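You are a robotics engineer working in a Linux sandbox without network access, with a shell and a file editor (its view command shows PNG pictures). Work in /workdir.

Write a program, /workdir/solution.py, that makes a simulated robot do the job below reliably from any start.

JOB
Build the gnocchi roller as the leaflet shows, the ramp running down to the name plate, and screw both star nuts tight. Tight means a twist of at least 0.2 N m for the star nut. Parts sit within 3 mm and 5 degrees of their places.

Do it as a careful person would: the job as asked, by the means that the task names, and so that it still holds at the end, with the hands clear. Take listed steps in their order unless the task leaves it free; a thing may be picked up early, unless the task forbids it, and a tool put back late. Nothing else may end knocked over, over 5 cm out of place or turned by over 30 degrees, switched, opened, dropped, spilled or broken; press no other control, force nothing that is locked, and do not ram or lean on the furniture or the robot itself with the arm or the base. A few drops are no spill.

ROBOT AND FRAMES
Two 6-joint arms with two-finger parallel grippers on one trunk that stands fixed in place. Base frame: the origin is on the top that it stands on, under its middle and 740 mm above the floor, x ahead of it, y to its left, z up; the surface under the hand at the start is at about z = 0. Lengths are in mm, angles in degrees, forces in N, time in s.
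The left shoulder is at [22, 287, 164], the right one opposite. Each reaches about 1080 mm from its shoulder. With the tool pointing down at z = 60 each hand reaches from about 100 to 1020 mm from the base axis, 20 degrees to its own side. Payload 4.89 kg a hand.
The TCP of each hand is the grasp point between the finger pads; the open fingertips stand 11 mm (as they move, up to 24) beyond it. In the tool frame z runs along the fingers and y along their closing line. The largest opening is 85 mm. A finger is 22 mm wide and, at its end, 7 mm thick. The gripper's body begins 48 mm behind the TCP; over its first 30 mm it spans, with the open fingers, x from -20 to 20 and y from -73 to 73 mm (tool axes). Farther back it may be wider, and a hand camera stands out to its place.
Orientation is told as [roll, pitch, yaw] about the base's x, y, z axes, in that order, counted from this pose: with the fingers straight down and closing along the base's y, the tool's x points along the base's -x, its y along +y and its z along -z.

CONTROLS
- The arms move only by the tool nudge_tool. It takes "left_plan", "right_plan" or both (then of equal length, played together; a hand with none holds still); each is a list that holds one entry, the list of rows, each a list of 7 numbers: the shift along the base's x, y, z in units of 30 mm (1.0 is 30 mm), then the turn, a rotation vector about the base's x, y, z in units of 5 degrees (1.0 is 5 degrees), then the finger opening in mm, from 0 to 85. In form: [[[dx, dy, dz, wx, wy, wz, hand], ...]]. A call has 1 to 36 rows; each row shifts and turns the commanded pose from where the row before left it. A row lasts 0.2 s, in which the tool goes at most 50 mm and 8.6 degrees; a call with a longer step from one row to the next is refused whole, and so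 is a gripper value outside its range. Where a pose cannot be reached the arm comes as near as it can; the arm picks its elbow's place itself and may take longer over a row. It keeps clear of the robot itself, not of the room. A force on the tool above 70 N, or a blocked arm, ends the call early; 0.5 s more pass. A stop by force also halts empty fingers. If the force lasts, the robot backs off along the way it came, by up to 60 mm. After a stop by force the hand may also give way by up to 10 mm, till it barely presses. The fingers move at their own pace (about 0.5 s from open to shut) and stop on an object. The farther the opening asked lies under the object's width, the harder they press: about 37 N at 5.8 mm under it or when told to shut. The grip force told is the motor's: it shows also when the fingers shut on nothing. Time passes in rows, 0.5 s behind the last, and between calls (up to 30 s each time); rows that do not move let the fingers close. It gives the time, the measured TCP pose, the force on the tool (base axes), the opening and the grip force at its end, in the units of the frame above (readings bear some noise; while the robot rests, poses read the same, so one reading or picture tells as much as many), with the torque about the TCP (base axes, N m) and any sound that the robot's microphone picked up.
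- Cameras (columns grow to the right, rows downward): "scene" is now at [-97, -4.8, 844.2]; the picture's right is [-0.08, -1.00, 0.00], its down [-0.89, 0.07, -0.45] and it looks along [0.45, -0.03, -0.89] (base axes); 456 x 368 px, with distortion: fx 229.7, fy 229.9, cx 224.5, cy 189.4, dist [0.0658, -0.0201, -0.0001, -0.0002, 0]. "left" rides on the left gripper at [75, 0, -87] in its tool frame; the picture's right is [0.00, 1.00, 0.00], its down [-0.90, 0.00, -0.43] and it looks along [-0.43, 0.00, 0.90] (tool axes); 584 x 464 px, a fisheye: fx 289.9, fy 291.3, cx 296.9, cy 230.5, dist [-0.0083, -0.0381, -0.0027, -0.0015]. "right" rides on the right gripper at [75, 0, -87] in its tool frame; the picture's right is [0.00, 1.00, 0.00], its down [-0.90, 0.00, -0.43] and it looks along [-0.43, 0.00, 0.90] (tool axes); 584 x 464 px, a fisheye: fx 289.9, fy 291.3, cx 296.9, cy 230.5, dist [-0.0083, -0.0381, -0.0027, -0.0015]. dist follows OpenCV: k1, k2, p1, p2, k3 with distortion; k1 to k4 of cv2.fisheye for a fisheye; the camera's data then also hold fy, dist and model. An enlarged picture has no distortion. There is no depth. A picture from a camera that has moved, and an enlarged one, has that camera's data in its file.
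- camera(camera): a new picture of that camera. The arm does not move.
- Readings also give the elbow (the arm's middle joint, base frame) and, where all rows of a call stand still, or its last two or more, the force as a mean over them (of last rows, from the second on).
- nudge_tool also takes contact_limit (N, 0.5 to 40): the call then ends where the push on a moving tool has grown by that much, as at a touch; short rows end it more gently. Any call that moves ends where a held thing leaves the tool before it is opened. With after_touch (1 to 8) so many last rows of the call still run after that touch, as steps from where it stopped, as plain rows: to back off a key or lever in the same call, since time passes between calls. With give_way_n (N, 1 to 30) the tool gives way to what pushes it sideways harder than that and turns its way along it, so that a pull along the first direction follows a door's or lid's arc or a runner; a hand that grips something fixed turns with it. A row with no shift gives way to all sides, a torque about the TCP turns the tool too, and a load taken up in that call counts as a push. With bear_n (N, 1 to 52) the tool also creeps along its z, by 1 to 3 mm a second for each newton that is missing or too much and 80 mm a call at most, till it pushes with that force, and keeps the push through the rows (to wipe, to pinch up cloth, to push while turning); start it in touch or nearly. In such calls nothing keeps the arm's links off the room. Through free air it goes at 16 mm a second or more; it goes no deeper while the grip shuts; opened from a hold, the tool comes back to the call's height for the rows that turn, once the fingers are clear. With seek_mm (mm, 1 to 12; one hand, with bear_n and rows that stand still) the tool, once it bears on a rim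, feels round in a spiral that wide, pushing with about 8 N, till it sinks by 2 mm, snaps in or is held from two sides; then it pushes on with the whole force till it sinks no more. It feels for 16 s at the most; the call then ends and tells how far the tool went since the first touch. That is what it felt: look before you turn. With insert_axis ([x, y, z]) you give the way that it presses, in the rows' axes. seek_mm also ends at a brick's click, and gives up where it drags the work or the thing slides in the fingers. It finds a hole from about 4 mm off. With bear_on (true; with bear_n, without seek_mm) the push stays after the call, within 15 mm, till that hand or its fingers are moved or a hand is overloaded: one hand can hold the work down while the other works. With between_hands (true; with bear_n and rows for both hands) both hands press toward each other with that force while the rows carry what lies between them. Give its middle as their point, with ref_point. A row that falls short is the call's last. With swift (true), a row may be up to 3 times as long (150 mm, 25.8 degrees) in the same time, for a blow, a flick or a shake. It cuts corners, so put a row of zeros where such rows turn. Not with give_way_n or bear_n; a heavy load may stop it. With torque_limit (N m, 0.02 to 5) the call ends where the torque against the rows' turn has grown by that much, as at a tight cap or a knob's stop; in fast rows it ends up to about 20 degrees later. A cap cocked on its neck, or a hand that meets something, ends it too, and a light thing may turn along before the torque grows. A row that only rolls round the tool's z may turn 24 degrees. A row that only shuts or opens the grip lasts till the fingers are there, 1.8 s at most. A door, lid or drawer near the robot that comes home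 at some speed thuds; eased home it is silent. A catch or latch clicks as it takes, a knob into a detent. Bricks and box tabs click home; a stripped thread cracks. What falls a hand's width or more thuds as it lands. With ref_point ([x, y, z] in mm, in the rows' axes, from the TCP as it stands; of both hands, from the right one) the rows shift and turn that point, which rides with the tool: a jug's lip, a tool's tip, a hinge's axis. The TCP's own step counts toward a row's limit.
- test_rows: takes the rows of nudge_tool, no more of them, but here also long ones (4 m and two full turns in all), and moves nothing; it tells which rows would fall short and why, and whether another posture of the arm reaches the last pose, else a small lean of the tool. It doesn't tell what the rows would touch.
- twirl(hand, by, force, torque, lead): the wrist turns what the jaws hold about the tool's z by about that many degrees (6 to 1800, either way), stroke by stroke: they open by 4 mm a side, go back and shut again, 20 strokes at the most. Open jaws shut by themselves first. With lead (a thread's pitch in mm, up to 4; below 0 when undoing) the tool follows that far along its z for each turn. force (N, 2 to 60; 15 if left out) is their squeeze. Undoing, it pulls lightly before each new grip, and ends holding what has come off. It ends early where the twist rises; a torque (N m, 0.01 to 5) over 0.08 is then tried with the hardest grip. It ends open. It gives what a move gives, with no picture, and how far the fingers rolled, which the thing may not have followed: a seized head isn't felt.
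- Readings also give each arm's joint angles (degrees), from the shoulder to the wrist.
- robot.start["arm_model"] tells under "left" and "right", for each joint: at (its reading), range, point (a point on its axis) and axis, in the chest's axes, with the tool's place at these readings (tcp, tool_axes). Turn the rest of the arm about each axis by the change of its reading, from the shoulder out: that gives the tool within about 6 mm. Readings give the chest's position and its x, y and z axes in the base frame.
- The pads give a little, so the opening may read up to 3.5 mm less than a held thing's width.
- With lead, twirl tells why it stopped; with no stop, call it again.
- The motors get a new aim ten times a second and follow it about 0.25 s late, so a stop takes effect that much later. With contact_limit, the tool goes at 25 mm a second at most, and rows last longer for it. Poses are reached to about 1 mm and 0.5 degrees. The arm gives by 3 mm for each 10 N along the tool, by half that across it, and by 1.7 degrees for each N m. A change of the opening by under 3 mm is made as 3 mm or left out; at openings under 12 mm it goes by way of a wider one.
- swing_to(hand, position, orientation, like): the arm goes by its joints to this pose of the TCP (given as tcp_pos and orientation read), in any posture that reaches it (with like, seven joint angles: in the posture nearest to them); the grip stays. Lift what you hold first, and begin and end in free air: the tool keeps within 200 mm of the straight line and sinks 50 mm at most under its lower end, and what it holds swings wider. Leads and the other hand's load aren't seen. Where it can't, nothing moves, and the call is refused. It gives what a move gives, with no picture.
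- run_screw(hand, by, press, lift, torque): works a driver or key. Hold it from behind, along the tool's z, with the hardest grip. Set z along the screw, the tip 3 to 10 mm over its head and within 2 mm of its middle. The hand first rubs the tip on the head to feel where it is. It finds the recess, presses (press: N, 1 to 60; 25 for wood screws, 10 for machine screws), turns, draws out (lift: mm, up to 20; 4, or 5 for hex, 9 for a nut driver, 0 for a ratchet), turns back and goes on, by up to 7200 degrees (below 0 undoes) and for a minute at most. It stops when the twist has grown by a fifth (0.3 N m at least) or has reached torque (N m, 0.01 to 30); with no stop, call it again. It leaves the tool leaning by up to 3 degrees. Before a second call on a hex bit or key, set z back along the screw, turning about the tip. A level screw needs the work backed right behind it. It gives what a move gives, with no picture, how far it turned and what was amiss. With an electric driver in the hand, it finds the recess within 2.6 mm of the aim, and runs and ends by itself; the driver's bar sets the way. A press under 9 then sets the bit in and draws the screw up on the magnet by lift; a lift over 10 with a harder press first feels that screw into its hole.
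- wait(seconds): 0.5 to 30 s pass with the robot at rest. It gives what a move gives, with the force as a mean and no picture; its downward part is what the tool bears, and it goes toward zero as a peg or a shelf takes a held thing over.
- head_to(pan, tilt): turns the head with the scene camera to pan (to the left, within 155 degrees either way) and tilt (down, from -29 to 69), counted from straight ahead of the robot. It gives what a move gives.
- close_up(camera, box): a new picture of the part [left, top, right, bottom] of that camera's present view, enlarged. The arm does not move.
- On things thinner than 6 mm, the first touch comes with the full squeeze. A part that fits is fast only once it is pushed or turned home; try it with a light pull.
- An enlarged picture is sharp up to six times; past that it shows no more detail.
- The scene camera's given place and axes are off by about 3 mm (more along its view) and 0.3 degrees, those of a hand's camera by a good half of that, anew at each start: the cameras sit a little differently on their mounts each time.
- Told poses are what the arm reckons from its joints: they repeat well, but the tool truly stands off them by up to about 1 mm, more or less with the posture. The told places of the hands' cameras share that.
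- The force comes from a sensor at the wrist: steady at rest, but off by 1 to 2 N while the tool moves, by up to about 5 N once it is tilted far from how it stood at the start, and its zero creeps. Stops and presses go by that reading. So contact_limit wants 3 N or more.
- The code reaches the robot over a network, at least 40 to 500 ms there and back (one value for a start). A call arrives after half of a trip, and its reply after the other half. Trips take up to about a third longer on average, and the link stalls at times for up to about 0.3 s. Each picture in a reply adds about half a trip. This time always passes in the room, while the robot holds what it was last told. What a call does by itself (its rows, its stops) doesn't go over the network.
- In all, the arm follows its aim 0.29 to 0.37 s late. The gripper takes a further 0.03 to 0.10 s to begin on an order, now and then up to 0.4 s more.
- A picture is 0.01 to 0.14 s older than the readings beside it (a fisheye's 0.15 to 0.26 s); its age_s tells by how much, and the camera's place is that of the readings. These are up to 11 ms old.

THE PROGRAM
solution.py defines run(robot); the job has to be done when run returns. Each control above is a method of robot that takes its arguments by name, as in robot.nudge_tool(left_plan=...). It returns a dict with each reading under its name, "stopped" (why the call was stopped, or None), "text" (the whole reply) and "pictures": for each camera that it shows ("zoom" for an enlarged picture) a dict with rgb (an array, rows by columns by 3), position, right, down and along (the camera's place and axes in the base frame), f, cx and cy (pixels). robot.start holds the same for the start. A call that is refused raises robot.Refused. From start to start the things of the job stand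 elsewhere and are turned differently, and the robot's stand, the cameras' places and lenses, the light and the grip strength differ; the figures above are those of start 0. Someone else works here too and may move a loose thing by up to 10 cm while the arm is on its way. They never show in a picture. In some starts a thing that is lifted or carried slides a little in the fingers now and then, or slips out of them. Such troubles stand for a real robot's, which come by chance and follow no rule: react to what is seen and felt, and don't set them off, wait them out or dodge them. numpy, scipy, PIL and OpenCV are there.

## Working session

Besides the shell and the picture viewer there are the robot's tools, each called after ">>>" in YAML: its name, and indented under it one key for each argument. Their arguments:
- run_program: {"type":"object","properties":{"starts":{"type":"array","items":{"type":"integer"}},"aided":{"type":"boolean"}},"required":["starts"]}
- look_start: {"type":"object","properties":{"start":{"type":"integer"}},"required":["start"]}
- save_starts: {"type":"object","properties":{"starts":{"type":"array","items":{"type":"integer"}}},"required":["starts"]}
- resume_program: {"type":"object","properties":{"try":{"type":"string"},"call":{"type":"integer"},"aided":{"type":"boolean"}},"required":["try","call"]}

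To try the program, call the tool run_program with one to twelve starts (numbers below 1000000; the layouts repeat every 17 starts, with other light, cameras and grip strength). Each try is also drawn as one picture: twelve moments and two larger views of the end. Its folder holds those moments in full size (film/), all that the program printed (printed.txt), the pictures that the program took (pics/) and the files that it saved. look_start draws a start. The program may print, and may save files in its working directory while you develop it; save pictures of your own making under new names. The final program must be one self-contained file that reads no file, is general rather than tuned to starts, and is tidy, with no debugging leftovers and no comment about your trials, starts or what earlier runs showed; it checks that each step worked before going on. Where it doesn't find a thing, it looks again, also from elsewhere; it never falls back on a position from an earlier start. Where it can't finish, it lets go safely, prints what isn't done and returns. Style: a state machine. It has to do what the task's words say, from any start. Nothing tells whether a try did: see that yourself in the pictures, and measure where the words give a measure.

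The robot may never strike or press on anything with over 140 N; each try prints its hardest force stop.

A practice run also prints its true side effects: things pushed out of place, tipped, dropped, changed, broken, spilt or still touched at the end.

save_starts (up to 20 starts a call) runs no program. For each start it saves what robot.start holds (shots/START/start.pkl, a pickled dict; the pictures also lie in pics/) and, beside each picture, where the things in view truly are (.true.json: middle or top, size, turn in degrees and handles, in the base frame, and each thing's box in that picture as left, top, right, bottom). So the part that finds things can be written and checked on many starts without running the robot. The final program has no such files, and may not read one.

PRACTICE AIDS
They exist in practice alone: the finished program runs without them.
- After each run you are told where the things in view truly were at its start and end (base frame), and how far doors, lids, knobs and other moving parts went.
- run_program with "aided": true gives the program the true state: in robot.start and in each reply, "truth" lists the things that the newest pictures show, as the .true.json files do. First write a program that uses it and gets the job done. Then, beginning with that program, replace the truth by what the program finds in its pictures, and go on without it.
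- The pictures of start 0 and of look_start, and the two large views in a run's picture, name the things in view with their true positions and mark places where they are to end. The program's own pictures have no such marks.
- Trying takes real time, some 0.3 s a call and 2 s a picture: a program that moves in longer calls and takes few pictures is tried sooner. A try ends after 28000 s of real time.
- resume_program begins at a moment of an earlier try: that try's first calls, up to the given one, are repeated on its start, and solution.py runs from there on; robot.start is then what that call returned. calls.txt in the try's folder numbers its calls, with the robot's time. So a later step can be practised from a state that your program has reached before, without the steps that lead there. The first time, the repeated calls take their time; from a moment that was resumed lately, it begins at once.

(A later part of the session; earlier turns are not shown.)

```bash
cd /workdir; cat src/e_hand.py src/f_kinds.py
```

```text
# ---------------------------------------------------------------- moving and looking

ROW_STEP, ROW_ANGLE = 35.0, 7.0
PARKS = {"left": shift(330, 270, 620) @ DOWNWARD, "right": shift(330, -270, 620) @ DOWNWARD}


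class Setback(Exception):
    """Something did not go as meant."""


def rows_through(poses, opening):
    return [[*map(float, np.r_[(b[:3, 3] - a[:3, 3]) / 30, rotvec(b @ inv(a)) / 5]), float(opening)]
            for a, b in zip(poses, poses[1:])]


class Hand:
    """One arm with its gripper and its camera."""

    def __init__(self, body, name):
        self.body, self.name, self.opening = body, name, WIDEST
        start = body.robot.start
        self.arm = Arm(start["arm_model"][name], np.array(start["chest position"]))
        self.read(start)
        self.camera = Camera(body.robot, name)
        self.mount = inv(self.pose) @ camera_pose(self.camera.lens)

    def read(self, reply):
        self.pose = shift(*reply[self.name + "_tcp_pos"])
        self.pose[:3, :3] = Rotation.from_euler("xyz", reply[self.name + "_orientation"], degrees=True).as_matrix()
        self.pose = self.pose @ DOWNWARD
        self.gap = reply[self.name + "_finger_gap"]

    @property
    def shape(self):
        return gripper_shape(int(np.clip(round(self.gap), 0, WIDEST)))

    @property
    def parked(self):
        return between(self.pose, PARKS[self.name])[0] < 15

    def sweep(self, stops, step=ROW_STEP, step_angle=ROW_ANGLE):
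        return np.array([pose for a, b in zip(stops, stops[1:]) for pose in self.arm.sweep(a, b, step, step_angle)[1:]])

    def follow(self, poses, **options):
        """Takes the tool through these poses, one to a row, and lets it come to rest.
        Returns why it stopped early, or None."""
        for first in range(0, len(poses), 32):
            piece = [*straight(self.pose, poses[first], 45, 8), *poses[first + 1:first + 32]]
            rows = rows_through(piece + piece[-1:] * 2, self.opening)
            stopped = self.body.call("nudge_tool", **{self.name + "_plan": [rows]}, **options)["stopped"]
            distance, angle = between(self.pose, piece[-1])
            if stopped or distance > 8 or angle > 3:
                return stopped or "the arm fell short"
        return None

    def move(self, target, step=ROW_STEP, **options):
        """A straight move that has to arrive."""
        stopped = self.follow(straight(self.pose, target, step, ROW_ANGLE)[1:], **options)
        if stopped:
            raise Setback(stopped)

    def feel(self, target, force, step=2.5):
        """A slow straight move that ends at a touch. Returns why it stopped early, or None."""
        return self.follow(straight(self.pose, target, step, ROW_ANGLE)[1:], contact_limit=force)

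    def travel(self, stops):
        """A move through free air, by way of these poses."""
        stopped = self.follow(self.sweep([self.pose, *stops]))
        if stopped:
            raise Setback(stopped)

    def reaches(self, stops):
        """Whether the robot itself says that the hand can go by way of these poses."""
        rows = rows_through([self.pose, *self.sweep([self.pose, *stops], 200, 45)], 60)
        try:
            reply = self.body.robot.test_rows(**{self.name + "_plan": [rows]})
        except self.body.robot.Refused:
            return False
        return "short" not in reply["text"]

    def grip(self, opening):
        self.opening = float(np.clip(opening, 0, WIDEST))
        self.follow([self.pose])

    def settle(self, target, within):
        """Closes in on a pose till the measured pose agrees with it."""
        for _ in range(4):
            if max(between(self.pose, target)) > within:
                self.move(target, step=10)

    def look(self, points, margin=10.0, tiles=1):
        """An enlarged view of the region of these points, made of tiles x tiles pictures."""
        eye = self.pose @ self.mount
        pixels, lens = self.camera.pixels(eye, points), self.camera.lens
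        scale = lens["f"] / np.linalg.norm(points - eye[:3, 3], axis=1).mean()
        half = np.clip(np.ptp(pixels, axis=0).max() / 2 + margin * scale, 50, 170)
        centre = np.array([lens["cx"], lens["cy"]])
        middle = ((pixels.min(0) + pixels.max(0)) / 2).clip(centre - 215 + half, centre + 215 - half)
        size = min(half, 1.15 * half / tiles)
        middles = middle + list(itertools.product(np.linspace(size - half, half - size, tiles), repeat=2))
        view = self.camera.zoom(np.c_[middles - size, middles + size])
        view.mask([apply(self.pose, solid.corners) for solid in self.shape.in_view.solids], 1.5)
        return view


class Body:
    """The robot: its two hands and its head."""

    def __init__(self, robot):
        self.robot = robot
        self.hands = [Hand(self, name) for name in HANDS]
        self.camera = Camera(robot, "scene")
        self.eye = None

    def call(self, control, **arguments):
        reply = getattr(self.robot, control)(**arguments)
        for hand in self.hands:
            hand.read(reply)
        return reply

    def face_table(self):
        self.call("head_to", pan=0, tilt=62)
        self.eye = camera_pose(self.robot.camera(camera="scene")["pictures"]["scene"])

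    def survey(self):
        """The head's view of the table."""
        tile = level(rectangle(158, 200), 0)
        tiles = [self.camera.pixels(self.eye, tile + [x, y, 0]) for x in (370, 85, 655) for y in (0, -370, 370)]
        view = self.camera.zoom([np.r_[corners.min(0), corners.max(0)] for corners in tiles])
        ball = unit(list(itertools.product((-1, 0, 1), repeat=3)))
        for hand in self.hands:
            view.mask([apply(hand.pose, solid.corners) for solid in hand.shape.in_view.solids], 8)
            view.mask([np.r_[a + radius * ball, b + radius * ball]
                       for a, b, radius in hand.arm.posture(hand.pose[None])[2]], 10)
        view.mask([solid.corners for solid in MAST.shape.hulls.solids], 8)
        return view


# ---------------------------------------------------------------- how things lie, are held and are set in

Grasp = collections.namedtuple("Grasp", "pose point width cost final")


def grasps(point, closing, approach, width, depth, leans, cost=0.0, final=True):
    """Tool poses that pinch a point along `closing`, with the fingertips `depth` beyond it. The tool comes
    along `approach`, leant about the closing line. Only final grasps are used to set the part in."""
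    found = []
    for lean, side in itertools.product(leans, (1, -1)):
        pose = np.eye(4)
        pose[:3, 1] = side * unit(closing)
        pose[:3, 2] = apply(turn(unit(closing) * lean), unit(approach))
        pose[:3, 0] = np.cross(pose[:3, 1], pose[:3, 2])
        pose[:3, 3] = point + pose[:3, 2] * (depth - fingertip(width))
        found.append(Grasp(pose, np.array(point, float), width, cost, final))
    return found


def leans(most, step=15):
    return range(-most, most + 1, step)


def both_ways(*angles):
    return [sign * angle for angle in angles for sign in (1, -1)]


def round_grasps(point, width, depth, angles, step=6, **options):
    """Grasps from all sides of an upright round piece."""
    return [grasp for angle in range(0, 180, step) for grasp in grasps(
        point, rot_z(angle)[:3, 0], -UP, width, depth, angles, **options)]


def barrel_grasps(x, most):
    return [grasp._replace(cost=abs(lean) / 15) for angle in range(0, 360, 10) for lean in leans(most, 18)
            for grasp in grasps((x, 0, 0), rot_x(angle)[:3, 1], rot_x(angle)[:3, 2], 35.4, 8, [lean])]


@dataclass(eq=False)
class Kind:
    """A sort of thing. Rests are the ways it can lie, in ranks from the handiest on; likenesses are the
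    turns that leave it looking the same; entry is how far it is lowered into its place; sink is how far
    its pegs go into holes when it is upright; it may turn freely about its axis, if it has one; seats are
    a board's holders for parts."""
    name: str
    shape: Shape
    colour: str
    rests: list = field(default_factory=lambda: [[np.eye(4)]])
    likenesses: list = field(default_factory=lambda: [np.eye(4)])
    grasps: list = field(default_factory=list)
    entry: float = 0.0
    sink: float = 0.0
    axis: np.ndarray = None
    seats: list = field(default_factory=list)

    def __post_init__(self):
        self.key = self.shape.skin_points[self.shape.skin_colours == self.colour].mean(0)
        self.spread = 6 + 0.3 * self.shape.radius

    def apart(self, a, b):
        """How far two poses are apart, as the largest shift of a corner."""
        corners = self.shape.corners
        return min(np.linalg.norm(apply(a @ like, corners) - apply(b, corners), axis=1).max()
                   for like in self.likenesses)

    def nearest(self, pose, other):
        """Of the poses that look like this one, the nearest to another."""
        return pose @ max(self.likenesses, key=lambda like: np.sum((pose @ like)[:3, :3] * other[:3, :3]))

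    def offset(self, pose, place):
        """How a pose is off a place: sideways, upward, and by what angle."""
        error = inv(place) @ self.nearest(pose, place)
        angle = np.linalg.norm(rotvec(error)) if self.axis is None else angle_between(error[:3, :3] @ self.axis, self.axis)
        return np.hypot(*error[:2, 3]), error[2, 3], angle


X, Y = np.eye(3)[:2]
HALF_TURNS = [np.eye(4), rot_z(180)]
BASE = Kind("base", base_shape(), "teal")
LEAFLET = Kind("leaflet", leaflet_shape(), "paper")
MAST = Kind("mast", mast_shape(), "black")
RAMP = Kind("ramp", ramp_shape(), "wood", entry=12, sink=12,
            rests=[[np.eye(4), rot_y(27), rot_y(-27)], [rot_y(90), rot_y(-90)], [rot_x(163.4)]],
            grasps=grasps((0, 6, 15), X, -UP, 54, 6, leans(30)))
FRAME = Kind("side frame", frame_shape(), "cream", likenesses=HALF_TURNS, entry=101,
             rests=[[np.eye(4)], [rot_y(90)]],
             grasps=grasps((0, 0, 65), X, -UP, 16, 12, leans(45))
             + grasps((0, 0, 72), Y, -UP, 78.2, -2, both_ways(35, 45, 55), cost=3))
PLAIN_ROLLER = Kind("plain roller", roller_shape(crank=False), "wood", entry=38, axis=X, grasps=barrel_grasps(0, 36),
                    likenesses=[half @ rot_x(angle) for half in HALF_TURNS for angle in range(0, 360, 10)])
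CRANK_ROLLER = Kind("crank roller", roller_shape(crank=True), "wood", entry=38, axis=X, grasps=barrel_grasps(12, 18),
                    rests=[[rot_x(-78), rot_x(78)]])
HOPPER = Kind("hopper", hopper_shape(), "teal", likenesses=HALF_TURNS, entry=16,
              rests=[[np.eye(4)], [rot_x(108)], [rot_x(180)]],
              grasps=grasps((0, 0, 20), Y, -UP, 36.8, 9, leans(45))
              + grasps((0, 0, 24), X, -UP, 50.8, 4, leans(60), cost=2, final=False))
NUT = Kind("star nut", nut_shape(), "black", entry=11, axis=UP,
           likenesses=[rot_z(angle) for angle in range(0, 360, 15)],
           rests=[[np.eye(4)], [rot_x(angle) for angle in (79, 90, 104, 118)], [rot_x(180)]],
           grasps=round_grasps((0, 0, 35), 26.2, 3.5, [0], step=15)
           + round_grasps((0, 0, 35), 26.2, 3, both_ways(20, 35, 45, 53, 60), final=False)
           + round_grasps((0, 0, 13), 15, 2.5, both_ways(90, 105, 120), final=False))
PUSHER = Kind("dough pusher", pusher_shape(), "brown", likenesses=HALF_TURNS, entry=29,
              rests=[[np.eye(4)], [rot_x(77), rot_y(77), rot_x(109), rot_y(121)], [rot_x(180)]],
              grasps=round_grasps((0, 0, 52), 24, 7, leans(60))
              + grasps((0, 0, 14), X, -UP, 42, 3, both_ways(105, 120, 135), cost=1, final=False)
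              + grasps((0, 0, 14), Y, -UP, 28, 3, both_ways(105, 120, 135), cost=1, final=False))
PEGS = (-75, 70), (-5, 70)
FRAME_BOARD = Kind("side frame board", board_shape(PEGS), "board", likenesses=HALF_TURNS,
                   seats=[(RAMP, shift(70, 60, BOARD_TOP) @ rot_z(180))]
                   + [(FRAME, shift(*peg, BOARD_TOP)) for peg in PEGS])
ROLLER_BOARD = Kind("roller board", board_shape(), "board", likenesses=HALF_TURNS,
                    seats=[(CRANK_ROLLER, shift(5, -20, 34) @ rot_z(90) @ rot_x(-78)),
                           (PLAIN_ROLLER, shift(-70, 40, 34) @ rot_z(90))])

Step = collections.namedtuple("Step", "name kind place spins", defaults=[(0,)])

# The leaflet's steps, with each part's place on the base. The crank is on the right, seen from the name plate,
# and may stand at any of its spins.
STEPS = [
    Step("ramp", RAMP, shift(0, -20, BASE_TOP)),
    Step("first side frame", FRAME, shift(-ROD_X, ROD_Y, BASE_TOP)),
    Step("second side frame", FRAME, shift(ROD_X, ROD_Y, BASE_TOP)),
    Step("plain roller", PLAIN_ROLLER, shift(0, ROD_Y + SLOT_Y, 85)),
    Step("crank roller", CRANK_ROLLER, shift(0, ROD_Y - SLOT_Y, 85), leans(70, 10)),
    Step("hopper", HOPPER, shift(0, ROD_Y, 105)),
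    Step("first star nut", NUT, shift(-ROD_X, ROD_Y, 110)),
    Step("second star nut", NUT, shift(ROD_X, ROD_Y, 110)),
    Step("dough pusher", PUSHER, shift(0, ROD_Y, 110)),
]
```

```bash
cd /workdir; cat src/g_world.py src/h_plan.py
```

```text
# ---------------------------------------------------------------- what stands where

FOUND, SURE = 0.5, 0.66
UNSEEN = Sighting(None, 0.0, 0.0, 0.0)


class Thing:
    """Its pose is None while it is not known to lie anywhere. Clarity is how well the head last saw it."""

    def __init__(self, kind, pose=None):
        self.kind, self.shape, self.pose, self.clarity = kind, kind.shape, pose, 0.0

    @property
    def hulls(self):
        return self.shape.hulls.moved(self.pose)

    @property
    def corners(self):
        return apply(self.pose, self.shape.corners)

    @property
    def middle(self):
        return apply(self.pose, self.shape.middle)

    def put(self, pose):
        self.pose = pose if self.pose is None else self.kind.nearest(pose, self.pose)


def merit(sighting):
    return sighting.merit


class Relief:
    """The heights of the broad tops that a thing can lie on."""

    cell = 2.0

    def __init__(self, hulls, floor=0.0):
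        self.size = int(2 * TABLE_REACH / self.cell)
        self.heights = np.full((self.size, self.size), floor, np.float32)
        for corners in sorted((solid.corners for solid in hulls.solids), key=lambda c: c[:, 2].max()):
            if corners[:, 2].max() < 180:
                cv2.fillConvexPoly(self.heights, cv2.convexHull(self.cells(corners)), float(corners[:, 2].max()))
        self.heights = cv2.erode(self.heights, np.ones((5, 5)))

    def cells(self, points):
        cells = (points[..., :2] - TABLE_MIDDLE[:2] + TABLE_REACH) / self.cell + 0.5
        return cells.astype(np.int32).clip(0, self.size - 1)

    def under(self, points):
        cells = self.cells(points)
        return self.heights[cells[..., 1], cells[..., 0]]


class World:
    """The base carries the parts that are mounted; the list of parts holds the loose ones."""

    def __init__(self):
        self.base, self.leaflet = Thing(BASE), Thing(LEAFLET)
        self.boards = [Thing(FRAME_BOARD), Thing(ROLLER_BOARD)]
        self.parts = [Thing(step.kind) for step in STEPS]
        self.mast = Thing(MAST, np.eye(4))

    def standing(self, *without):
        things = [self.base, self.leaflet, *self.boards, *self.parts, self.mast]
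        return [thing for thing in things if thing.pose is not None and thing not in without]

    def loose(self, *without):
        return [part for part in self.standing(*without) if part in self.parts]

    def hulls(self, *without):
        return sum((thing.hulls for thing in self.standing(*without)), Hulls())

    def top(self, *without):
        """The height of the tallest thing but the leaflet."""
        things = self.standing(self.leaflet, self.mast, *without)
        return max([ROD_TOP] + [apply(thing.pose, thing.shape.points)[:, 2].max() for thing in things])

    def mount(self, part):
        self.parts.remove(part)
        self.base.shape = self.base.shape.carrying(part.shape, inv(self.base.pose) @ part.pose)

    def relief(self, thing):
        """What the thing may lie on; till the boards are found, a part is taken to lie on one."""
        if thing not in self.parts:
            return Relief(Hulls())
        return Relief(self.hulls(thing, *self.loose()), BOARD_TOP * any(board.pose is None for board in self.boards))

    def likely_spots(self, thing, view, middle=TABLE_MIDDLE, reach=TABLE_REACH, count=4):
        """Places where the picture shows the thing's colour and no known thing accounts for it."""
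        shape, colour = thing.shape, thing.kind.colour
        coloured = shape.skin_points[shape.skin_colours == colour]
        extent = np.sqrt(np.sort(coloured.var(0))[1:].mean())
        step = float(np.clip(extent / 5, 2.5, 8))
        points = middle * [1, 1, 0] + lattice(reach, reach, step)
        points[:, 2] = self.relief(thing).under(points) + np.abs(coloured[:, 2]).mean()
        view = view.without([part.corners for part in self.loose(thing)])
        paint = view.pick(view.paints[colour], view.project(points)) * view.shows(points)
        for other in self.standing(thing):
            showing = np.flatnonzero(paint > 0.1)
            behind = unit(points[showing] - view.eye) * 250 * (other.kind.colour in (colour, "paper"))
            paint[showing] *= ~other.hulls.hides(points[showing] + behind, view.eye, 3.0)
        side = int(np.sqrt(len(points)))
        paint = cv2.GaussianBlur(paint.reshape(side, side), (0, 0), 0.8 * extent / step, borderType=cv2.BORDER_CONSTANT)
        spots = []
        while len(spots) < count and paint.max() > 0.1:
            row, column = np.unravel_index(paint.argmax(), paint.shape)
            spots.append(points[row * side + column])
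            cv2.circle(paint, (int(column), int(row)), int(1.5 * extent / step + 2), 0, -1)
        return spots

    def search(self, thing, view, spots, ranks=1):
        """The best sighting of a thing near any of these spots, lying in any way of the first ranks."""
        kind, shape = thing.kind, thing.shape
        others, relief = self.hulls(thing), self.relief(thing)
        view = view.without([part.corners for part in self.loose(thing)])
        step = float(np.clip(shape.radius / 18, 2.5, 8))
        feet = np.r_[some(shape.corners, 40), some(shape.skin_points, 60)]
        candidates = []
        for spot, rest in itertools.product(spots, itertools.chain(*kind.rests[:ranks])):
            upright = rest[2, 2] > 0.999
            period = 360 / sum(like[2, 2] > 0.999 for like in kind.likenesses) if upright else 360
            shifts = spot + lattice(kind.spread, kind.spread, step)
            for yaw in np.arange(0, max(period, 60), np.clip(110 * step / shape.radius, 4, 15)):
                pose = rot_z(yaw) @ rest @ shift(*-kind.key)
                low = apply(pose, feet)
                shifts[:, 2] = (relief.under(low + shifts[:, None]) - low[:, 2]).max(1) - kind.sink * upright
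                merits = rate_shifts(shape, pose, shifts, view, others, step)
                candidates.append((merits.max(), shift(*shifts[merits.argmax()]) @ pose, upright))
        tried, best = [], UNSEEN
        for _, pose, upright in sorted(candidates, key=lambda candidate: -candidate[0])[:120]:
            if len(tried) < 10 and all(kind.apart(pose, other) > 2.5 * step for other in tried):
                tried.append(pose)
                tilt = 0.5 if upright else 6.0
                sighting = fit(shape, pose, view, others, [6, 6, 1.5, tilt, tilt, 8],
                               reaches=(1.5 * step, step, 2, 1.2, 0.8))
                sunk = np.mean(others.distance(apply(sighting.pose, shape.skin_points)) < -4)
                if sighting.merit > best.merit and (sunk < 0.06 or thing not in self.parts):
                    best = sighting
        return best

    def track(self, thing, view):
        """A sighting of a thing at its last place."""
        if thing in self.parts:
            tilt = 1.5 if thing.pose[2, 2] > 0.999 else 6.0
            return fit(thing.shape, thing.pose, view, self.hulls(thing), [5, 5, 1.5, tilt, tilt, 5])
        return fit(thing.shape, levelled(thing.pose), view, self.hulls(thing), [4, 4, 0.5, 0.2, 0.2, 2])

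    def locate(self, thing, view):
        """A sighting of a thing at or near its last place, however it lies."""
        seen = self.track(thing, view)
        if seen.merit < (0.75 if thing in self.parts else FOUND):
            found = self.search(thing, view, [apply(thing.pose, thing.kind.key)], ranks=3)
            return found if found.merit > seen.merit + 0.02 else seen
        return seen

    def pick_out(self, thing, view, poses, slack):
        """The best sighting of a thing that should be close to one of these poses."""
        others = self.hulls(thing)
        poses = sorted(poses, key=lambda pose: -judge(thing.shape, pose, view, others).merit)
        return max((fit(thing.shape, pose, view, others, slack) for pose in poses[:3]), key=merit)

    def find(self, thing, view, ranks=2):
        """Searches at the thing's last place and round it, then on the boards, then all over the table."""
        areas = [(board.pose[:3, 3], 200.0, 3) for board in self.boards if board.pose is not None]
        areas = areas * (thing in self.parts) + [(TABLE_MIDDLE, TABLE_REACH, 4)]
        best = UNSEEN
        if thing.pose is not None:
            best = self.search(thing, view, [apply(thing.pose, thing.kind.key)], ranks)
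            areas.insert(0, (thing.pose[:3, 3], 140.0 + thing.kind.spread, 2))
        for area in areas:
            if best.merit < SURE:
                best = max(best, self.search(thing, view, self.likely_spots(thing, view, *area), ranks), key=merit)
        return best

    def find_board(self, board, view):
        """A board is looked for under the first part that it holds."""
        kind, seat = board.kind.seats[0]
        anchor = max([self.find(part, view, ranks=1) for part in self.parts if part.kind is kind] + [UNSEEN], key=merit)
        if anchor.merit > FOUND:
            board.pose = levelled(anchor.pose @ inv(seat))
            seen = self.locate(board, view)
            if seen.merit < 0.35:
                seen = self.search(board, view, anchor.pose[:3, 3] + lattice(90, 90, 90))
            if seen.merit > 0.35:
                board.put(seen.pose)

    def find_landmarks(self, view):
        for thing in (self.leaflet, self.base):
            if thing.pose is None:
                self.note(thing, self.find(thing, view))

    def take_stock(self, view, ranks=2):
        """Finds what the view shows of all that has no known place."""
        self.find_landmarks(view)
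        for board in self.boards:
            if board.pose is None:
                self.find_board(board, view)
        seats = [(kind, board.pose @ seat) for board in self.boards if board.pose is not None
                 for kind, seat in board.kind.seats]
        for part in sorted(self.parts, key=lambda part: -part.shape.radius):
            if part.pose is None:
                seen = self.search(part, view, [apply(seat, kind.key) for kind, seat in seats if kind is part.kind])
                self.note(part, seen if seen.merit > FOUND else self.find(part, view, ranks))

    def note(self, thing, seen):
        if seen.merit > FOUND:
            thing.put(seen.pose)
            thing.clarity = seen.merit

    def review(self, view):
        """Checks all things against the head's view, and searches for those that have moved."""
        doubtful = []
        for thing in self.standing(self.mast):
            seen = self.track(thing, view)
            if seen.merit < max(0.35, 0.8 * thing.clarity):
                doubtful.append((thing, seen))
            elif thing not in self.parts or thing.kind.apart(thing.pose, seen.pose) > 6:
                self.note(thing, seen)
        for thing, seen in doubtful:
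            found = self.find(thing, view, ranks=3)
            if found.merit > max(FOUND, seen.merit + 0.1):
                self.note(thing, found)
            elif seen.merit > 0.4 or seen.seen < 0.25:
                thing.clarity = seen.merit
            elif thing not in (self.leaflet, *self.boards):
                thing.pose = None
        self.take_stock(view, ranks=3 if doubtful else 2)


# ---------------------------------------------------------------- planning

STEEPEST = 64.0
HOVER = 70.0
HEADROOM = 27.0

Place = collections.namedtuple("Place", "pose cost")
Plan = collections.namedtuple("Plan", "cost hand part grasp place opening release")
Fingers = collections.namedtuple("Fingers", "cost opening")


class Purpose(enum.Enum):
    """What a part is picked up for, the most wanted first."""
    MOUNT = "to set it in its place"
    STAND = "to stand it upright on a board"
    SHIFT = "to lay it where there is more room"


def thinned(points, cell):
    return points[np.unique(points // cell, axis=0, return_index=True)[1]]


def ball_gaps(points, centres, radii):
    return (np.linalg.norm(points[..., None, :] - centres, axis=-1) - radii).min(-1)


def turns_between(a, b):
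    return np.degrees(np.arccos(np.clip(((a[..., :3, :3] * b[..., :3, :3]).sum((-1, -2)) - 1) / 2, -1, 1)))


class Room:
    """All that a hand, its arm and the part that it handles have to keep clear of."""

    def __init__(self, world, hand, part=None):
        self.hand, self.part = hand, part
        self.hulls, self.top = world.hulls(part), world.top(part)
        self.points = np.concatenate([apply(thing.pose, thing.shape.points) for thing in world.standing(part)])
        self.tree, self.coarse_tree = cKDTree(self.points), cKDTree(thinned(self.points, 12))
        other = next(other for other in hand.body.hands if other is not hand)
        _, _, centres, radii = other.arm.balls(other.pose[None])
        gripper = apply(other.pose, [[0, 0, -20], [0, 0, -70], [0, 0, -120], [50, 0, -100]])
        self.other_arm = np.r_[centres[0], gripper], np.r_[radii, [60] * len(gripper)]
        self.columns = np.array([each.arm.root * [1, 1, share] for each in (hand, other) for share in (0.2, 0.6, 1)])
        self.finger_cache = {}

    def arm_gaps(self, poses):
        """For each tool pose: how near the arm comes to the things (far below 0 if out of reach), and its roll."""
        fine, roll, centres, radii = self.hand.arm.balls(poses)
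        distances = self.coarse_tree.query(centres, distance_upper_bound=95)[0]
        return np.where(fine, (np.minimum(distances, centres[..., 2]) - radii).min(1), -np.inf), roll

    def strain(self, poses):
        """How awkward each tool pose is for the arm; infinite where it will not do."""
        lean = np.degrees(np.arccos(np.clip(-poses[..., 2, 2], -1, 1)))
        costs, upright = np.full(lean.shape, np.inf), lean < STEEPEST
        if upright.any():
            gaps, roll = self.arm_gaps(poses[upright])
            costs[upright] = np.where(gaps > -8, (lean[upright] / 32) ** 2 + (roll / 150) ** 2
                                      + np.maximum(0, 30 - gaps) / 6, np.inf)
        return costs

    def gap(self, shape, poses, reach=10.0):
        """How near a shape comes to the table and the things at any of these poses."""
        points = np.concatenate([apply(pose, shape.points) for pose in poses])
        gap = min(points[:, 2].min(), self.hulls.distance(points, reach).min())
        if gap > 0:
            near = self.tree.query_ball_point(apply(poses[0], shape.middle), shape.radius + reach)
            if near:
                gap = min(gap, shape.hulls.distance(apply(inv(poses[0]), self.points[near]), reach).min())
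        return gap

    def fingers(self, pose, width):
        """The best opening to come to a grasp with or to leave it with, and a cost for how tight that is."""
        key = (width, *(pose[:3] * [10, 10, 10, 1]).round(1).ravel())
        if key not in self.finger_cache:
            shut = self.gap(gripper_shape(round(width)), [lifted(pose, height) for height in (0, 15, 40, 80)])
            room, opening = shut, None
            for spare in (2.5, 4, 6, 9) * bool(shut > 0.5):
                wider = min(round(width + 2 * spare), WIDEST)
                gap = self.gap(gripper_shape(wider), [backed(pose, back) for back in (0, 12, 35, HOVER)])
                gap = min(gap, 0.35 * (wider - width))
                if opening is not None and gap <= room:
                    break
                room, opening = gap, wider
            room = min(room, shut)
            self.finger_cache[key] = Fingers(0.6 * max(0, 5 - room) if room > 0.5 else np.inf, opening)
        return self.finger_cache[key]

    def outline(self, hold):
        """Points of the gripper and of its load, in the tool frame."""
        points = gripper_shape(60).points[::4]
        return points if hold is None else np.r_[points, apply(hold, self.part.shape.points[::4])]

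    def above(self, pose, hold=None, headroom=HEADROOM):
        """The tool pose, raised till the hand and its load are higher than the things."""
        return lifted(pose, max(0.0, self.top + headroom - apply(pose, self.outline(hold))[:, 2].min()))

    def clear(self, stops, hold, margin, arm_margin):
        """Whether hand, load and arm keep their distance on the way from stop to stop."""
        poses = self.hand.sweep(stops, 25, 10)
        gaps, roll = self.arm_gaps(poses)
        if gaps.min() < arm_margin or np.abs(np.diff(roll, prepend=roll[0])).max() > 90:
            return False
        _, _, centres, radii = self.hand.arm.balls(poses)
        outline = self.outline(hold)
        points = np.array([apply(pose, outline) for pose in poses])
        few, upper_arm = points[:, ::12], slice(0, len(radii) // 2)
        robot_gap = min((ball_gaps(centres, *self.other_arm) - radii).min(), ball_gaps(few, *self.other_arm).min(),
                        ball_gaps(few, self.columns, 60).min(),
                        ball_gaps(few, centres[:, None, upper_arm], radii[upper_arm]).min())
        return robot_gap > 8 and self.hulls.distance(points.reshape(-1, 3), margin).min() >= margin

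    def route(self, start, end, hold=None):
        """Stops on a way from one tool pose to another: up, across and down. None if there is no way."""
        arm_margin = min(self.arm_gaps(np.array([start, end]))[0].clip(-8, 15)) - 4
        for margin, headroom in itertools.product((25.0, 10.0), (HEADROOM, 60, 110, 170, 250)):
            up, across = self.above(start, hold, headroom), self.above(end, hold, headroom)
            if (self.clear([up, across], hold, margin, arm_margin)
                    and self.gap(gripper_shape(40), straight(end, across, 25, 10)) > 0
                    and self.gap(gripper_shape(40), straight(up, start, 25, 10)[:-1]) > -4):
                return [up, across, end]
        return None

    def viewpoints(self, point, distance):
        """Tool poses from which the hand's camera sees a point past the fingers, the easiest first."""
        aim = inv(shift(*CAMERA_PLACE + distance * np.array([-0.2, 0, 1])))
        poses = np.array([shift(*point) @ rot_z(yaw) @ DOWNWARD @ aim for yaw in range(0, 360, 30)])
        costs = self.strain(poses) + turns_between(poses, self.hand.pose) / 180
        return [poses[i] for i in np.argsort(costs) if np.isfinite(costs[i])]

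    def way_to(self, pose):
        """A way for the empty hand that the robot agrees with, or None."""
        stops = self.route(self.hand.pose, pose)
        return stops if stops and self.hand.reaches(stops) else None

    def plan(self, options, places, holding=False):
        """The cheapest way to take the part with one of these grasps to one of these places, or None."""
        holds = np.array([grasp.pose for grasp in options])
        picks = self.part.pose @ holds
        costs = np.array([grasp.cost for grasp in options]) + (
            0 if holding else self.strain(picks) + turns_between(picks, self.hand.pose) / 300)
        usable = np.flatnonzero(np.isfinite(costs))
        goals = np.array([place.pose for place in places])[:, None] @ holds[usable]
        totals = (costs[usable] + self.strain(goals) + turns_between(goals, picks[usable]) / 300
                  + np.array([place.cost for place in places])[:, None])
        queue = [(totals[j, i], 0, j, i) for j, i in np.argwhere(np.isfinite(totals))]
        heapq.heapify(queue)
        ways_in, misses = {}, 0
        while queue and misses < 12:
            cost, stage, j, i = heapq.heappop(queue)
            grasp, pick, goal = options[usable[i]], picks[usable[i]], goals[j, i]
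            if stage < 2:
                cost += 0 if holding and stage == 0 else self.fingers((pick, goal)[stage], grasp.width).cost
                if np.isfinite(cost) and ways_in.get(i, True) is not None:
                    heapq.heappush(queue, (cost, stage + 1, j, i))
                continue
            if i not in ways_in:
                stops = [] if holding else self.route(self.hand.pose, backed(pick, HOVER))
                ways_in[i] = stops if holding or stops and self.hand.reaches(stops + [pick]) else None
            if ways_in[i] is not None:
                stops = self.route(pick, goal, inv(grasp.pose))
                if stops and self.hand.reaches(ways_in[i] + [pick] + stops):
                    return Plan(cost, self.hand, self.part, grasp, places[j].pose,
                                self.fingers(pick, grasp.width).opening, self.fingers(goal, grasp.width).opening)
                misses += 1
        return None


def final_places(world, step):
    """The poses in which a step's part is right."""
    return [Place(world.base.pose @ step.place @ rot_x(spin) @ like, abs(spin) / 40)
            for spin in step.spins for like in step.kind.likenesses]


def resting_places(world, part, rests):
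    """Free places on the boards where a part can be put down in one of these rests."""
    hulls, kind = world.hulls(part, *world.boards), part.kind
    spots = []
    for board in world.boards:
        if board.pose is not None:
            seats = np.array([seat[:2, 3] for _, seat in board.kind.seats])
            edge = min(kind.shape.radius, 45)
            spots += [apply(board.pose, spot + BOARD_TOP * UP) for spot in lattice(110 - edge, 135 - edge, 20)
                      if np.linalg.norm(seats - spot[:2], axis=1).min() > 60]
    spots = np.array(spots).reshape(-1, 3)
    room = np.min([hulls.distance(spots + height * UP, 150.0) for height in (5, 25, 60)], axis=0) if len(spots) else 0
    costs = (np.linalg.norm(spots - TABLE_MIDDLE, axis=1) / 200 + np.maximum(0, 300 - spots[:, 0]) / 50
             + np.maximum(0, kind.shape.radius + 50 - room) / 15)
    chosen = []
    for i in np.argsort(costs):
        if len(chosen) < 4 and all(np.linalg.norm(spots[i] - spots[j]) > 70 for j in chosen):
            chosen.append(i)
    places = []
    for i, rest, yaw in itertools.product(chosen, rests, range(0, 360, 30)):
        pose = rot_z(yaw) @ rest
        pose = shift(*spots[i] - apply(pose, kind.shape.middle) * [1, 1, 0]) @ pose
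        pose = lifted(pose, BOARD_TOP - apply(pose, kind.shape.points)[:, 2].min())
        if hulls.distance(apply(pose, kind.shape.points[::5])).min() > 8:
            places.append(Place(pose, costs[i]))
    return places
```

```bash
cd /workdir; cat src/i_job.py
```

```text
# ---------------------------------------------------------------- the job

SQUEEZE = 10.0
PITCH, TIGHT = 1.25, 0.3
PATIENCE = 12


class State(enum.Enum):
    """Each state is run by the method of Job that it names."""
    START = "start"
    CALIBRATE = "calibrate"
    SURVEY = "survey"
    FIND = "find"
    CHOOSE = "choose"
    INSPECT = "inspect"
    APPROACH = "approach"
    GRASP = "grasp"
    CARRY = "carry"
    INSERT = "insert"
    SET_DOWN = "set_down"
    SCREW = "screw"
    RELEASE = "release"
    VERIFY = "verify"
    RECOVER = "recover"
    FINISH = "finish"
    GIVE_UP = "give_up"
    DONE = None


class Job:
    def __init__(self, robot):
        self.robot, self.body, self.world = robot, Body(robot), World()
        self.steps = list(STEPS)
        self.calibrated = False
        self.hand = None    # the hand that is at work; the other one is parked
        self.part = None    # the part that it deals with
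        self.plan, self.purpose = None, Purpose.MOUNT
        self.seat = None    # the plan's place, as seen from the base
        self.hold = None    # the part's pose in the tool frame, while it is held
        self.tight = False
        self.setbacks = self.misses = 0

    def run(self):
        state = State.START
        while state is not State.DONE:
            try:
                state = getattr(self, state.value)()
            except (Setback, self.robot.Refused) as reason:
                print(f"Setback in {state.name}: {reason}")
                self.setbacks += 1
                state = State.RECOVER if self.setbacks < PATIENCE else State.GIVE_UP

    @property
    def step(self):
        return self.steps[0]

    # ---- getting about

    def room(self):
        return Room(self.world, self.hand, None if self.hold is None else self.part)

    def go(self, pose):
        stops = self.room().route(self.hand.pose, pose, self.hold)
        if stops is None:
            raise Setback("there is no clear way")
        self.hand.travel(stops)

    def go_to_see(self, point, distance, turned=0.0):
        """Takes the hand's camera over a point, the hand turned by at least so much. Tells whether it could."""
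        room = self.room()
        for pose in room.viewpoints(point, distance):
            stops = between(pose, self.hand.pose)[1] >= turned and room.way_to(pose)
            if stops:
                self.hand.travel(stops)
                return True
        return False

    def park(self):
        if self.hand:
            park = PARKS[self.hand.name]
            way_up = [lifted(self.hand.pose, max(0, 450 - self.hand.pose[2, 3])), park]
            self.hand.travel(self.room().route(self.hand.pose, park) or way_up)
            self.hand = None

    def use(self, hand):
        if hand is not self.hand:
            self.park()
            self.hand = hand

    def hands_for(self, point):
        """Both hands, the one that sees a point more easily first."""
        def strain(hand):
            room = Room(self.world, hand)
            return room.strain(np.array(room.viewpoints(point, 250) + [np.eye(4)])).min()
        return sorted(self.body.hands, key=lambda hand: strain(hand) + np.linalg.norm(hand.arm.root - point) / 300)

    def send_to_see(self, point, distance):
        for hand in self.hands_for(point):
            self.use(hand)
            if self.go_to_see(point, distance):
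                return True
        return False

    # ---- looking

    def expect(self, thing, view):
        seen = self.world.locate(thing, view)
        if seen.merit < FOUND:
            raise Setback(f"the {thing.kind.name} is not where it was")
        thing.put(seen.pose)

    def examine(self, margin):
        """Measures the part and what stands round it with the hand's camera."""
        world, part = self.world, self.part
        view = self.hand.look(part.corners, margin)
        for thing in world.standing(part, world.leaflet, world.mast):
            if thing.hulls.distance(part.corners, 80.0).min() < 60:
                seen = world.track(thing, view)
                if thing in world.parts and seen.seen > 0.6:
                    seen = world.locate(thing, view)
                if seen.edges > 0.55 and seen.seen > (0.1 if thing in world.boards else 0.4):
                    thing.put(seen.pose)
        self.expect(part, view)

    def holding(self):
        return self.hold is not None and self.hand.gap > self.plan.grasp.width - 0.6 * SQUEEZE

    def measure_hold(self, view):
        """Finds where the part sits in the fingers; it may have slid along them or turned between them."""
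        tool, shape = self.hand.pose, self.part.shape
        if not self.holding():
            raise Setback("the part has left the fingers")
        seen = fit(shape, tool @ self.hold, view, Hulls(), [2, 1, 2, 1, 2, 1], tool)
        if seen.merit < 0.7:
            pivot, shifts = apply(self.hold, self.plan.grasp.point), lattice(15, 15, 2.5)[:, [0, 2, 1]] @ tool[:3, :3].T
            candidates = []
            for angle in range(-40, 41, 4):
                pose = tool @ shift(*pivot) @ rot_y(angle) @ shift(*-pivot) @ self.hold
                merits = rate_shifts(shape, pose, shifts, view, Hulls(), 2.5)
                candidates.append((merits.max(), shift(*shifts[merits.argmax()]) @ pose))
            for _, pose in sorted(candidates, key=lambda candidate: -candidate[0])[:5]:
                other = fit(shape, pose, view, Hulls(), [4, 1, 4, 1, 4, 1], tool)
                seen = other if other.merit > seen.merit + 0.04 else seen
        if seen.merit > 0.35:
            self.hold = inv(tool) @ seen.pose
        self.part.pose = tool @ self.hold

    def sight_seat(self):
        """Measures the held part and the base in one picture. Returns the tool pose that seats the part."""
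        base = self.world.base
        view = self.hand.look(np.r_[base.corners, apply(self.hand.pose @ self.hold, self.part.shape.corners)])
        self.measure_hold(view)
        seen = self.world.locate(base, view)
        if seen.merit < 0.45:
            seen = self.world.find(base, self.hand.look(base.corners, 200, tiles=2))
        if seen.merit < 0.45:
            raise Setback("the base is not where it was")
        base.put(seen.pose)
        place = base.pose @ self.seat
        if self.step.kind is PUSHER:
            expected = base.pose @ next(step.place for step in STEPS if step.kind is HOPPER)
            hopper = fit(HOPPER.shape, expected, view, self.part.hulls, [1, 1, 0.3, 0.2, 0.2, 1.5], reaches=(2, 1.2, 0.8))
            place = hopper.pose @ inv(expected) @ place
        return place @ inv(self.hold)

    def sight_seated(self):
        """Measures the base, and the part as it sits at its place. Tells whether the picture showed it."""
        world, part = self.world, self.part
        view = self.hand.look(np.r_[world.base.corners, part.corners])
        seen = world.track(world.base, view)
        if seen.merit > FOUND:
            world.base.put(seen.pose)
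        place = world.base.pose @ self.step.place
        if part.kind is NUT:
            poses = [lifted(place, height) @ rot_z(spin) for height in np.arange(0, 12, 1.5) for spin in (0, 20, 40)]
            seen = world.pick_out(part, view, poses, [0.7, 0.7, 2, 1, 1, 15])
        else:
            spin_slack = 1.5 if part.kind.axis is None else 8
            poses = [part.pose] + [place @ rot_x(spin) for spin in self.step.spins]
            seen = world.pick_out(part, view, poses, [1.5, 1.5, 2, spin_slack, spin_slack, 1.5])
        if seen.merit > FOUND:
            part.put(seen.pose)
        return seen.merit > FOUND

    def offset(self, part):
        return part.kind.offset(part.pose, self.world.base.pose @ self.step.place)

    def on_rod(self, part):
        sideways, upward, angle = self.offset(part)
        return part.kind is NUT and sideways < 3 and upward < 10 and angle < 8

    def seated(self, part):
        sideways, upward, angle = self.offset(part)
        return sideways < 3.5 and abs(upward) < 2.2 and angle < 3.5 and (self.tight or part.kind is not NUT)

    # ---- planning

    def candidates(self):
        """The loose parts that would do for the step; a nut that is on its rod already has no rival."""
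        parts = [part for part in self.world.loose() if part.kind is self.step.kind]
        return [part for part in parts if self.on_rod(part)] or parts

    def lost(self):
        return self.world.leaflet.pose is None or self.world.base.pose is None or (
            self.calibrated and not self.candidates())

    def places(self, part, purpose):
        if purpose is Purpose.MOUNT:
            return [Place(part.pose, 0.0)] if self.on_rod(part) else final_places(self.world, self.step)
        rests = part.kind.rests[0][:1] if purpose is Purpose.STAND else part.kind.rests[:2][-1][:2]
        return resting_places(self.world, part, rests)

    def best_plan(self, hands, purpose):
        plans = []
        for part in self.candidates():
            grasps = [grasp for grasp in part.kind.grasps if grasp.final or purpose is not Purpose.MOUNT]
            places = self.places(part, purpose)
            plans += [Room(self.world, hand, part).plan(grasps, places) for hand in hands if places]
        return min(filter(None, plans), key=lambda plan: plan.cost, default=None)

    def plan_onward(self, purposes):
        """Plans anew for the part as it is held now. Tells whether there is a plan."""
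        self.part.pose = self.hand.pose @ self.hold
        grasp = self.plan.grasp._replace(pose=inv(self.hold))
        for purpose in purposes:
            places = self.places(self.part, purpose)
            plan = places and self.room().plan([grasp], places, holding=True)
            if plan:
                self.adopt(plan, purpose)
                return True
        return False

    def adopt(self, plan, purpose):
        self.use(plan.hand)
        self.plan, self.part, self.purpose = plan, plan.part, purpose
        self.seat = inv(self.world.base.pose) @ plan.place

    # ---- the states

    def start(self):
        """Lifts both hands out of the head's view and finds the base and the leaflet."""
        for hand in self.body.hands:
            hand.move(lifted(hand.pose, max(0, 520 - hand.pose[2, 3])))
            hand.travel([PARKS[hand.name]])
        self.body.face_table()
        view = self.body.survey()
        self.body.camera.balance(view)
        self.world.leaflet.pose = self.world.base.pose = None
        self.world.find_landmarks(view)
        return State.FIND if self.lost() else State.CALIBRATE

    def calibrate(self):
        """Sights the base from two sides with each hand, then with the head, to learn how the cameras sit."""
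        base, others = self.world.base, self.world.hulls(self.world.base)
        for hand in self.body.hands:
            self.use(hand)
            views = []
            for turned in (0, 115):
                if self.go_to_see(base.middle, 260, turned):
                    views.append(hand.look(base.corners, 25))
                    hand.camera.balance(views[-1])
                    self.expect(base, views[-1])
            correction, base.pose = calibrate(views, base.shape, levelled(base.pose), others,
                                              (1.2, 1.2, 2, 0.12, 0.12, 0.12), (5, 5, 0.3, 0.1, 0.1, 3))
            if any(judge(base.shape, base.pose, view, others).merit < FOUND for view in views):
                raise Setback("the views of the base do not agree")
            hand.camera.correction = correction
        self.park()
        view = self.body.survey()
        seen = self.world.locate(base, view)
        if seen.merit < FOUND or between(seen.pose, base.pose)[0] > 20:
            raise Setback("the head does not see the base where the hands did")
        view.correct(inv(view.told) @ shift(*(base.pose - seen.pose)[:3, 3]) @ view.pose)
        self.body.camera.correction, _ = calibrate([view], base.shape, base.pose, others,
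                                                   (3, 3, 4, 0.3, 0.3, 0.3), (0.4, 0.4, 0.3, 0.1, 0.1, 0.1))
        self.calibrated, self.world.leaflet.pose, self.setbacks = True, None, 0
        self.world.take_stock(view)
        return State.FIND if self.lost() else State.CHOOSE

    def survey(self):
        """Checks from above that all things stand where they did."""
        self.park()
        self.plan = None
        self.world.review(self.body.survey())
        return State.FIND if self.lost() else State.CHOOSE

    def find(self):
        """Looks over the table with the hands' cameras for what the head did not find."""
        for spot in sorted(TABLE_MIDDLE + lattice(200, 450, 200)[::2], key=lambda spot: np.linalg.norm(spot - TABLE_MIDDLE)):
            if self.send_to_see(spot, 430):
                view = self.hand.look(spot[None], 400, tiles=2)
                if self.calibrated:
                    self.world.take_stock(view, ranks=3)
                else:
                    self.world.find_landmarks(view)
                if not self.lost():
                    return State.CHOOSE if self.calibrated else State.CALIBRATE
        self.setbacks += PATIENCE // 3
        raise Setback("something that is needed is nowhere to be seen")

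    def choose(self):
        """Picks a part, a hand and a grasp. A part that lies badly is first put down in a better way."""
        for purpose in Purpose:
            plan = self.best_plan([self.hand] if self.hand else self.body.hands, purpose)
            if plan and (not self.hand or plan.cost < (self.plan.cost + 3 if self.plan else 5)):
                self.adopt(plan, purpose)
                return State.APPROACH
            if self.hand and (plan or not self.plan or purpose is self.purpose):
                break
        if self.hand:
            self.park()
            return State.CHOOSE
        return State.INSPECT

    def inspect(self):
        """Takes a closer look at a part that there seems to be no way to handle."""
        self.setbacks += 2
        parts = self.candidates()
        self.part, self.plan = parts[self.setbacks // 2 % len(parts)], None
        if self.setbacks >= PATIENCE or not self.send_to_see(self.part.middle, 270):
            raise Setback(f"there is no way to handle the {self.part.kind.name}")
        self.examine(60)
        return State.CHOOSE

    def approach(self):
        """Looks at the part from above the things, and again from close by."""
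        hand, part, grasp = self.hand, self.part, self.plan.grasp
        hand.opening, planned = self.plan.opening, part.pose
        for high in (True, False):
            hover = backed(part.pose @ grasp.pose, HOVER)
            self.go(self.room().above(hover) if high else hover)
            self.examine(70 if high else 35)
            distance, angle = between(planned, part.pose)
            if distance > 15 or angle > 15:
                self.setbacks += 1
                return State.CHOOSE
        if self.seated(part):
            return State.VERIFY
        room, pick = Room(self.world, hand, part), part.pose @ grasp.pose
        fingers = room.fingers(pick, grasp.width)
        if not np.isfinite(fingers.cost) or not hand.reaches([pick]):
            self.setbacks += 1
            return State.CHOOSE
        hand.opening = fingers.opening
        return State.GRASP

    def grasp(self):
        hand, grasp = self.hand, self.plan.grasp
        pick = self.part.pose @ grasp.pose
        hand.move(backed(pick, HOVER - 10))
        hand.settle(backed(pick, 40), 0.5)
        stopped = hand.feel(pick, 8, step=4)
        if between(hand.pose, pick)[0] > 3:
            raise Setback(f"the fingers did not get round the part: {stopped}")
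        hand.grip(grasp.width - SQUEEZE)
        if abs(hand.gap - grasp.width) > 4:
            raise Setback(f"the fingers shut to {hand.gap:.0f} mm instead of {grasp.width:.0f}")
        hold = inv(hand.pose) @ self.part.pose
        self.hold, self.misses = shift(y=-apply(hold, grasp.point)[1]) @ hold, 0
        return State.SCREW if self.on_rod(self.part) else State.CARRY

    def carry(self):
        """Lifts the part and takes it over its place."""
        hand = self.hand
        if hand.pose[2, 3] < self.room().above(hand.pose, self.hold)[2, 3] - 25:
            stopped = hand.feel(lifted(hand.pose, 25), 20, step=5)
            if stopped:
                raise Setback(stopped)
        self.go(self.room().above(self.plan.place @ inv(self.hold), self.hold))
        return State.INSERT if self.purpose is Purpose.MOUNT else State.SET_DOWN

    def line_up(self, sight, height):
        """Brings the part to this height over its place, by what sight() measures. Returns the tool's goal."""
        hand = self.hand
        for _ in range(6):
            goal = sight()
            hover = lifted(goal, height)
            distance, angle = between(hand.pose, hover)
            if distance < 2.5 and angle < 1.5:
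                return goal
            over = lifted(hover, max(0, hand.pose[2, 3] - hover[2, 3]))
            distance, angle = between(hand.pose, over)
            if distance > 15 or angle > 10:
                self.go(self.room().above(goal, self.hold))
                continue
            room = self.room()
            if not np.isfinite(room.fingers(goal, self.plan.grasp.width).cost + room.strain(goal[None])[0]):
                raise Setback("the hand would not fit at the place with the part held so")
            hand.settle(over, 0.7)
            stopped = hand.feel(hover, 10, step=5)
            if stopped:
                raise Setback(stopped)
        raise Setback("the part does not come to rest over its place")

    def insert(self):
        """Lowers the part into its place, by feel."""
        hand, kind = self.hand, self.part.kind
        goal = self.line_up(self.sight_seat, kind.entry + 10)
        hand.settle(lifted(goal, kind.entry + 3), 0.3)
        hand.feel(lifted(goal, -3), 8)
        short = hand.pose[2, 3] - goal[2, 3]
        if not self.holding():
            raise Setback("the part has left the fingers")
        if kind is NUT and 2 < short < 9.5:
            return State.SCREW
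        if kind is not NUT and (short < 2.5 or short < kind.entry / 3 and self.misses):
            return State.RELEASE
        raise Setback(f"the part stopped {short:.1f} mm above its place")

    def set_down(self):
        """Stands the part on a board, to take it anew."""
        def sight():
            self.measure_hold(self.hand.look(apply(self.hand.pose @ self.hold, self.part.shape.corners), 20))
            return self.plan.place @ inv(self.hold)

        goal = self.line_up(sight, 12)
        self.hand.settle(lifted(goal, 5), 0.5)
        self.hand.feel(lifted(goal, -6), 4, step=1.2)
        if self.hand.pose[2, 3] > goal[2, 3] + 4:
            raise Setback("something is in the way under the part")
        return State.RELEASE

    def screw(self):
        """Twirls the nut down its rod till the twist says that it is tight."""
        hand, nut = self.hand, self.part
        nut.pose, self.hold, self.tight = hand.pose @ self.hold, None, False
        for _ in range(8):
            reply = self.body.call("twirl", hand=hand.name, by=1080, force=15, torque=TIGHT, lead=PITCH)
            hand.opening = hand.gap
            if not self.sight_seated() or not self.on_rod(nut):
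                raise Setback("the nut is not on its rod")
            if "torque asked" in (reply["stopped"] or "") and self.offset(nut)[1] < 2.2:
                self.tight = True
                return State.RELEASE
            place = lifted(self.world.base.pose @ self.step.place, self.offset(nut)[1])
            upright = aligning(hand.pose[:3, 2], -UP) @ shift(*-hand.pose[:3, 3]) @ hand.pose
            hand.settle(shift(*apply(place, self.plan.grasp.pose[:3, 3])) @ upright, 0.5)
        raise Setback("the nut does not get tight")

    def release(self):
        hand = self.hand
        if self.hold is not None:
            self.part.pose = hand.pose @ self.hold
        fingers = Room(self.world, hand, self.part).fingers(hand.pose, self.plan.grasp.width)
        self.hold = None
        hand.grip(fingers.opening or self.plan.release)
        stopped = hand.feel(backed(hand.pose, 60), 12, step=5)
        if stopped:
            raise Setback(stopped)
        return State.VERIFY

    def verify(self):
        """Checks that the part stands as it was put."""
        part, self.plan = self.part, None
        if self.purpose is not Purpose.MOUNT:
            self.examine(40)
            self.setbacks += 1
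            return State.CHOOSE
        for attempt in range(3):
            if attempt and not self.go_to_see(part.middle, 230, turned=55):
                break
            if self.sight_seated() and self.seated(part):
                print(f"The {self.step.name} is in place.")
                self.world.mount(part)
                self.steps.pop(0)
                self.setbacks, self.tight = 0, False
                return State.SURVEY if self.steps else State.FINISH
        self.examine(60)
        print(f"The {self.step.name} does not sit right.")
        self.setbacks += 1
        return State.CHOOSE

    def recover(self):
        """Goes on with the part if it is still held, and else draws the hand back for a new survey."""
        hand = self.hand
        if self.holding():
            self.misses += 1
            hand.feel(self.room().above(hand.pose, self.hold), 25, step=5)
            if self.plan_onward(list(Purpose)[self.purpose is not Purpose.MOUNT or self.misses > 3:]):
                return State.CARRY
            raise Setback("there is no place for the part that is held")
        if self.hold is not None:
            self.part.pose, self.hold = hand.pose @ self.hold, None
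        if hand and hand.pose[2, 3] < self.room().above(hand.pose)[2, 3] + 20:
            hand.grip(max(self.plan.opening if self.plan else 0, hand.gap + 5))
            hand.feel(backed(hand.pose, 50), 15, step=5)
        return State.SURVEY if self.calibrated else State.START

    def finish(self):
        self.park()
        print("The gnocchi roller is built.")
        return State.DONE

    def give_up(self):
        """Puts down what is held, parks the hands and tells what is left."""
        print("Not done: " + ", ".join(step.name for step in self.steps))
        try:
            if self.holding():
                if self.plan_onward([Purpose.STAND, Purpose.SHIFT]):
                    self.go(self.room().above(self.plan.place @ inv(self.hold), self.hold))
                self.hand.feel(lifted(self.hand.pose, -self.hand.pose[2, 3]), 5, step=4)
            if self.hand:
                self.hold = None
                self.hand.grip(self.hand.gap + 14)
                self.hand.feel(backed(self.hand.pose, 50), 15, step=5)
            self.park()
        except (Setback, self.robot.Refused) as reason:
            print(f"The hand could not be parked: {reason}")
        return State.DONE


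def run(robot):
    Job(robot).run()
```

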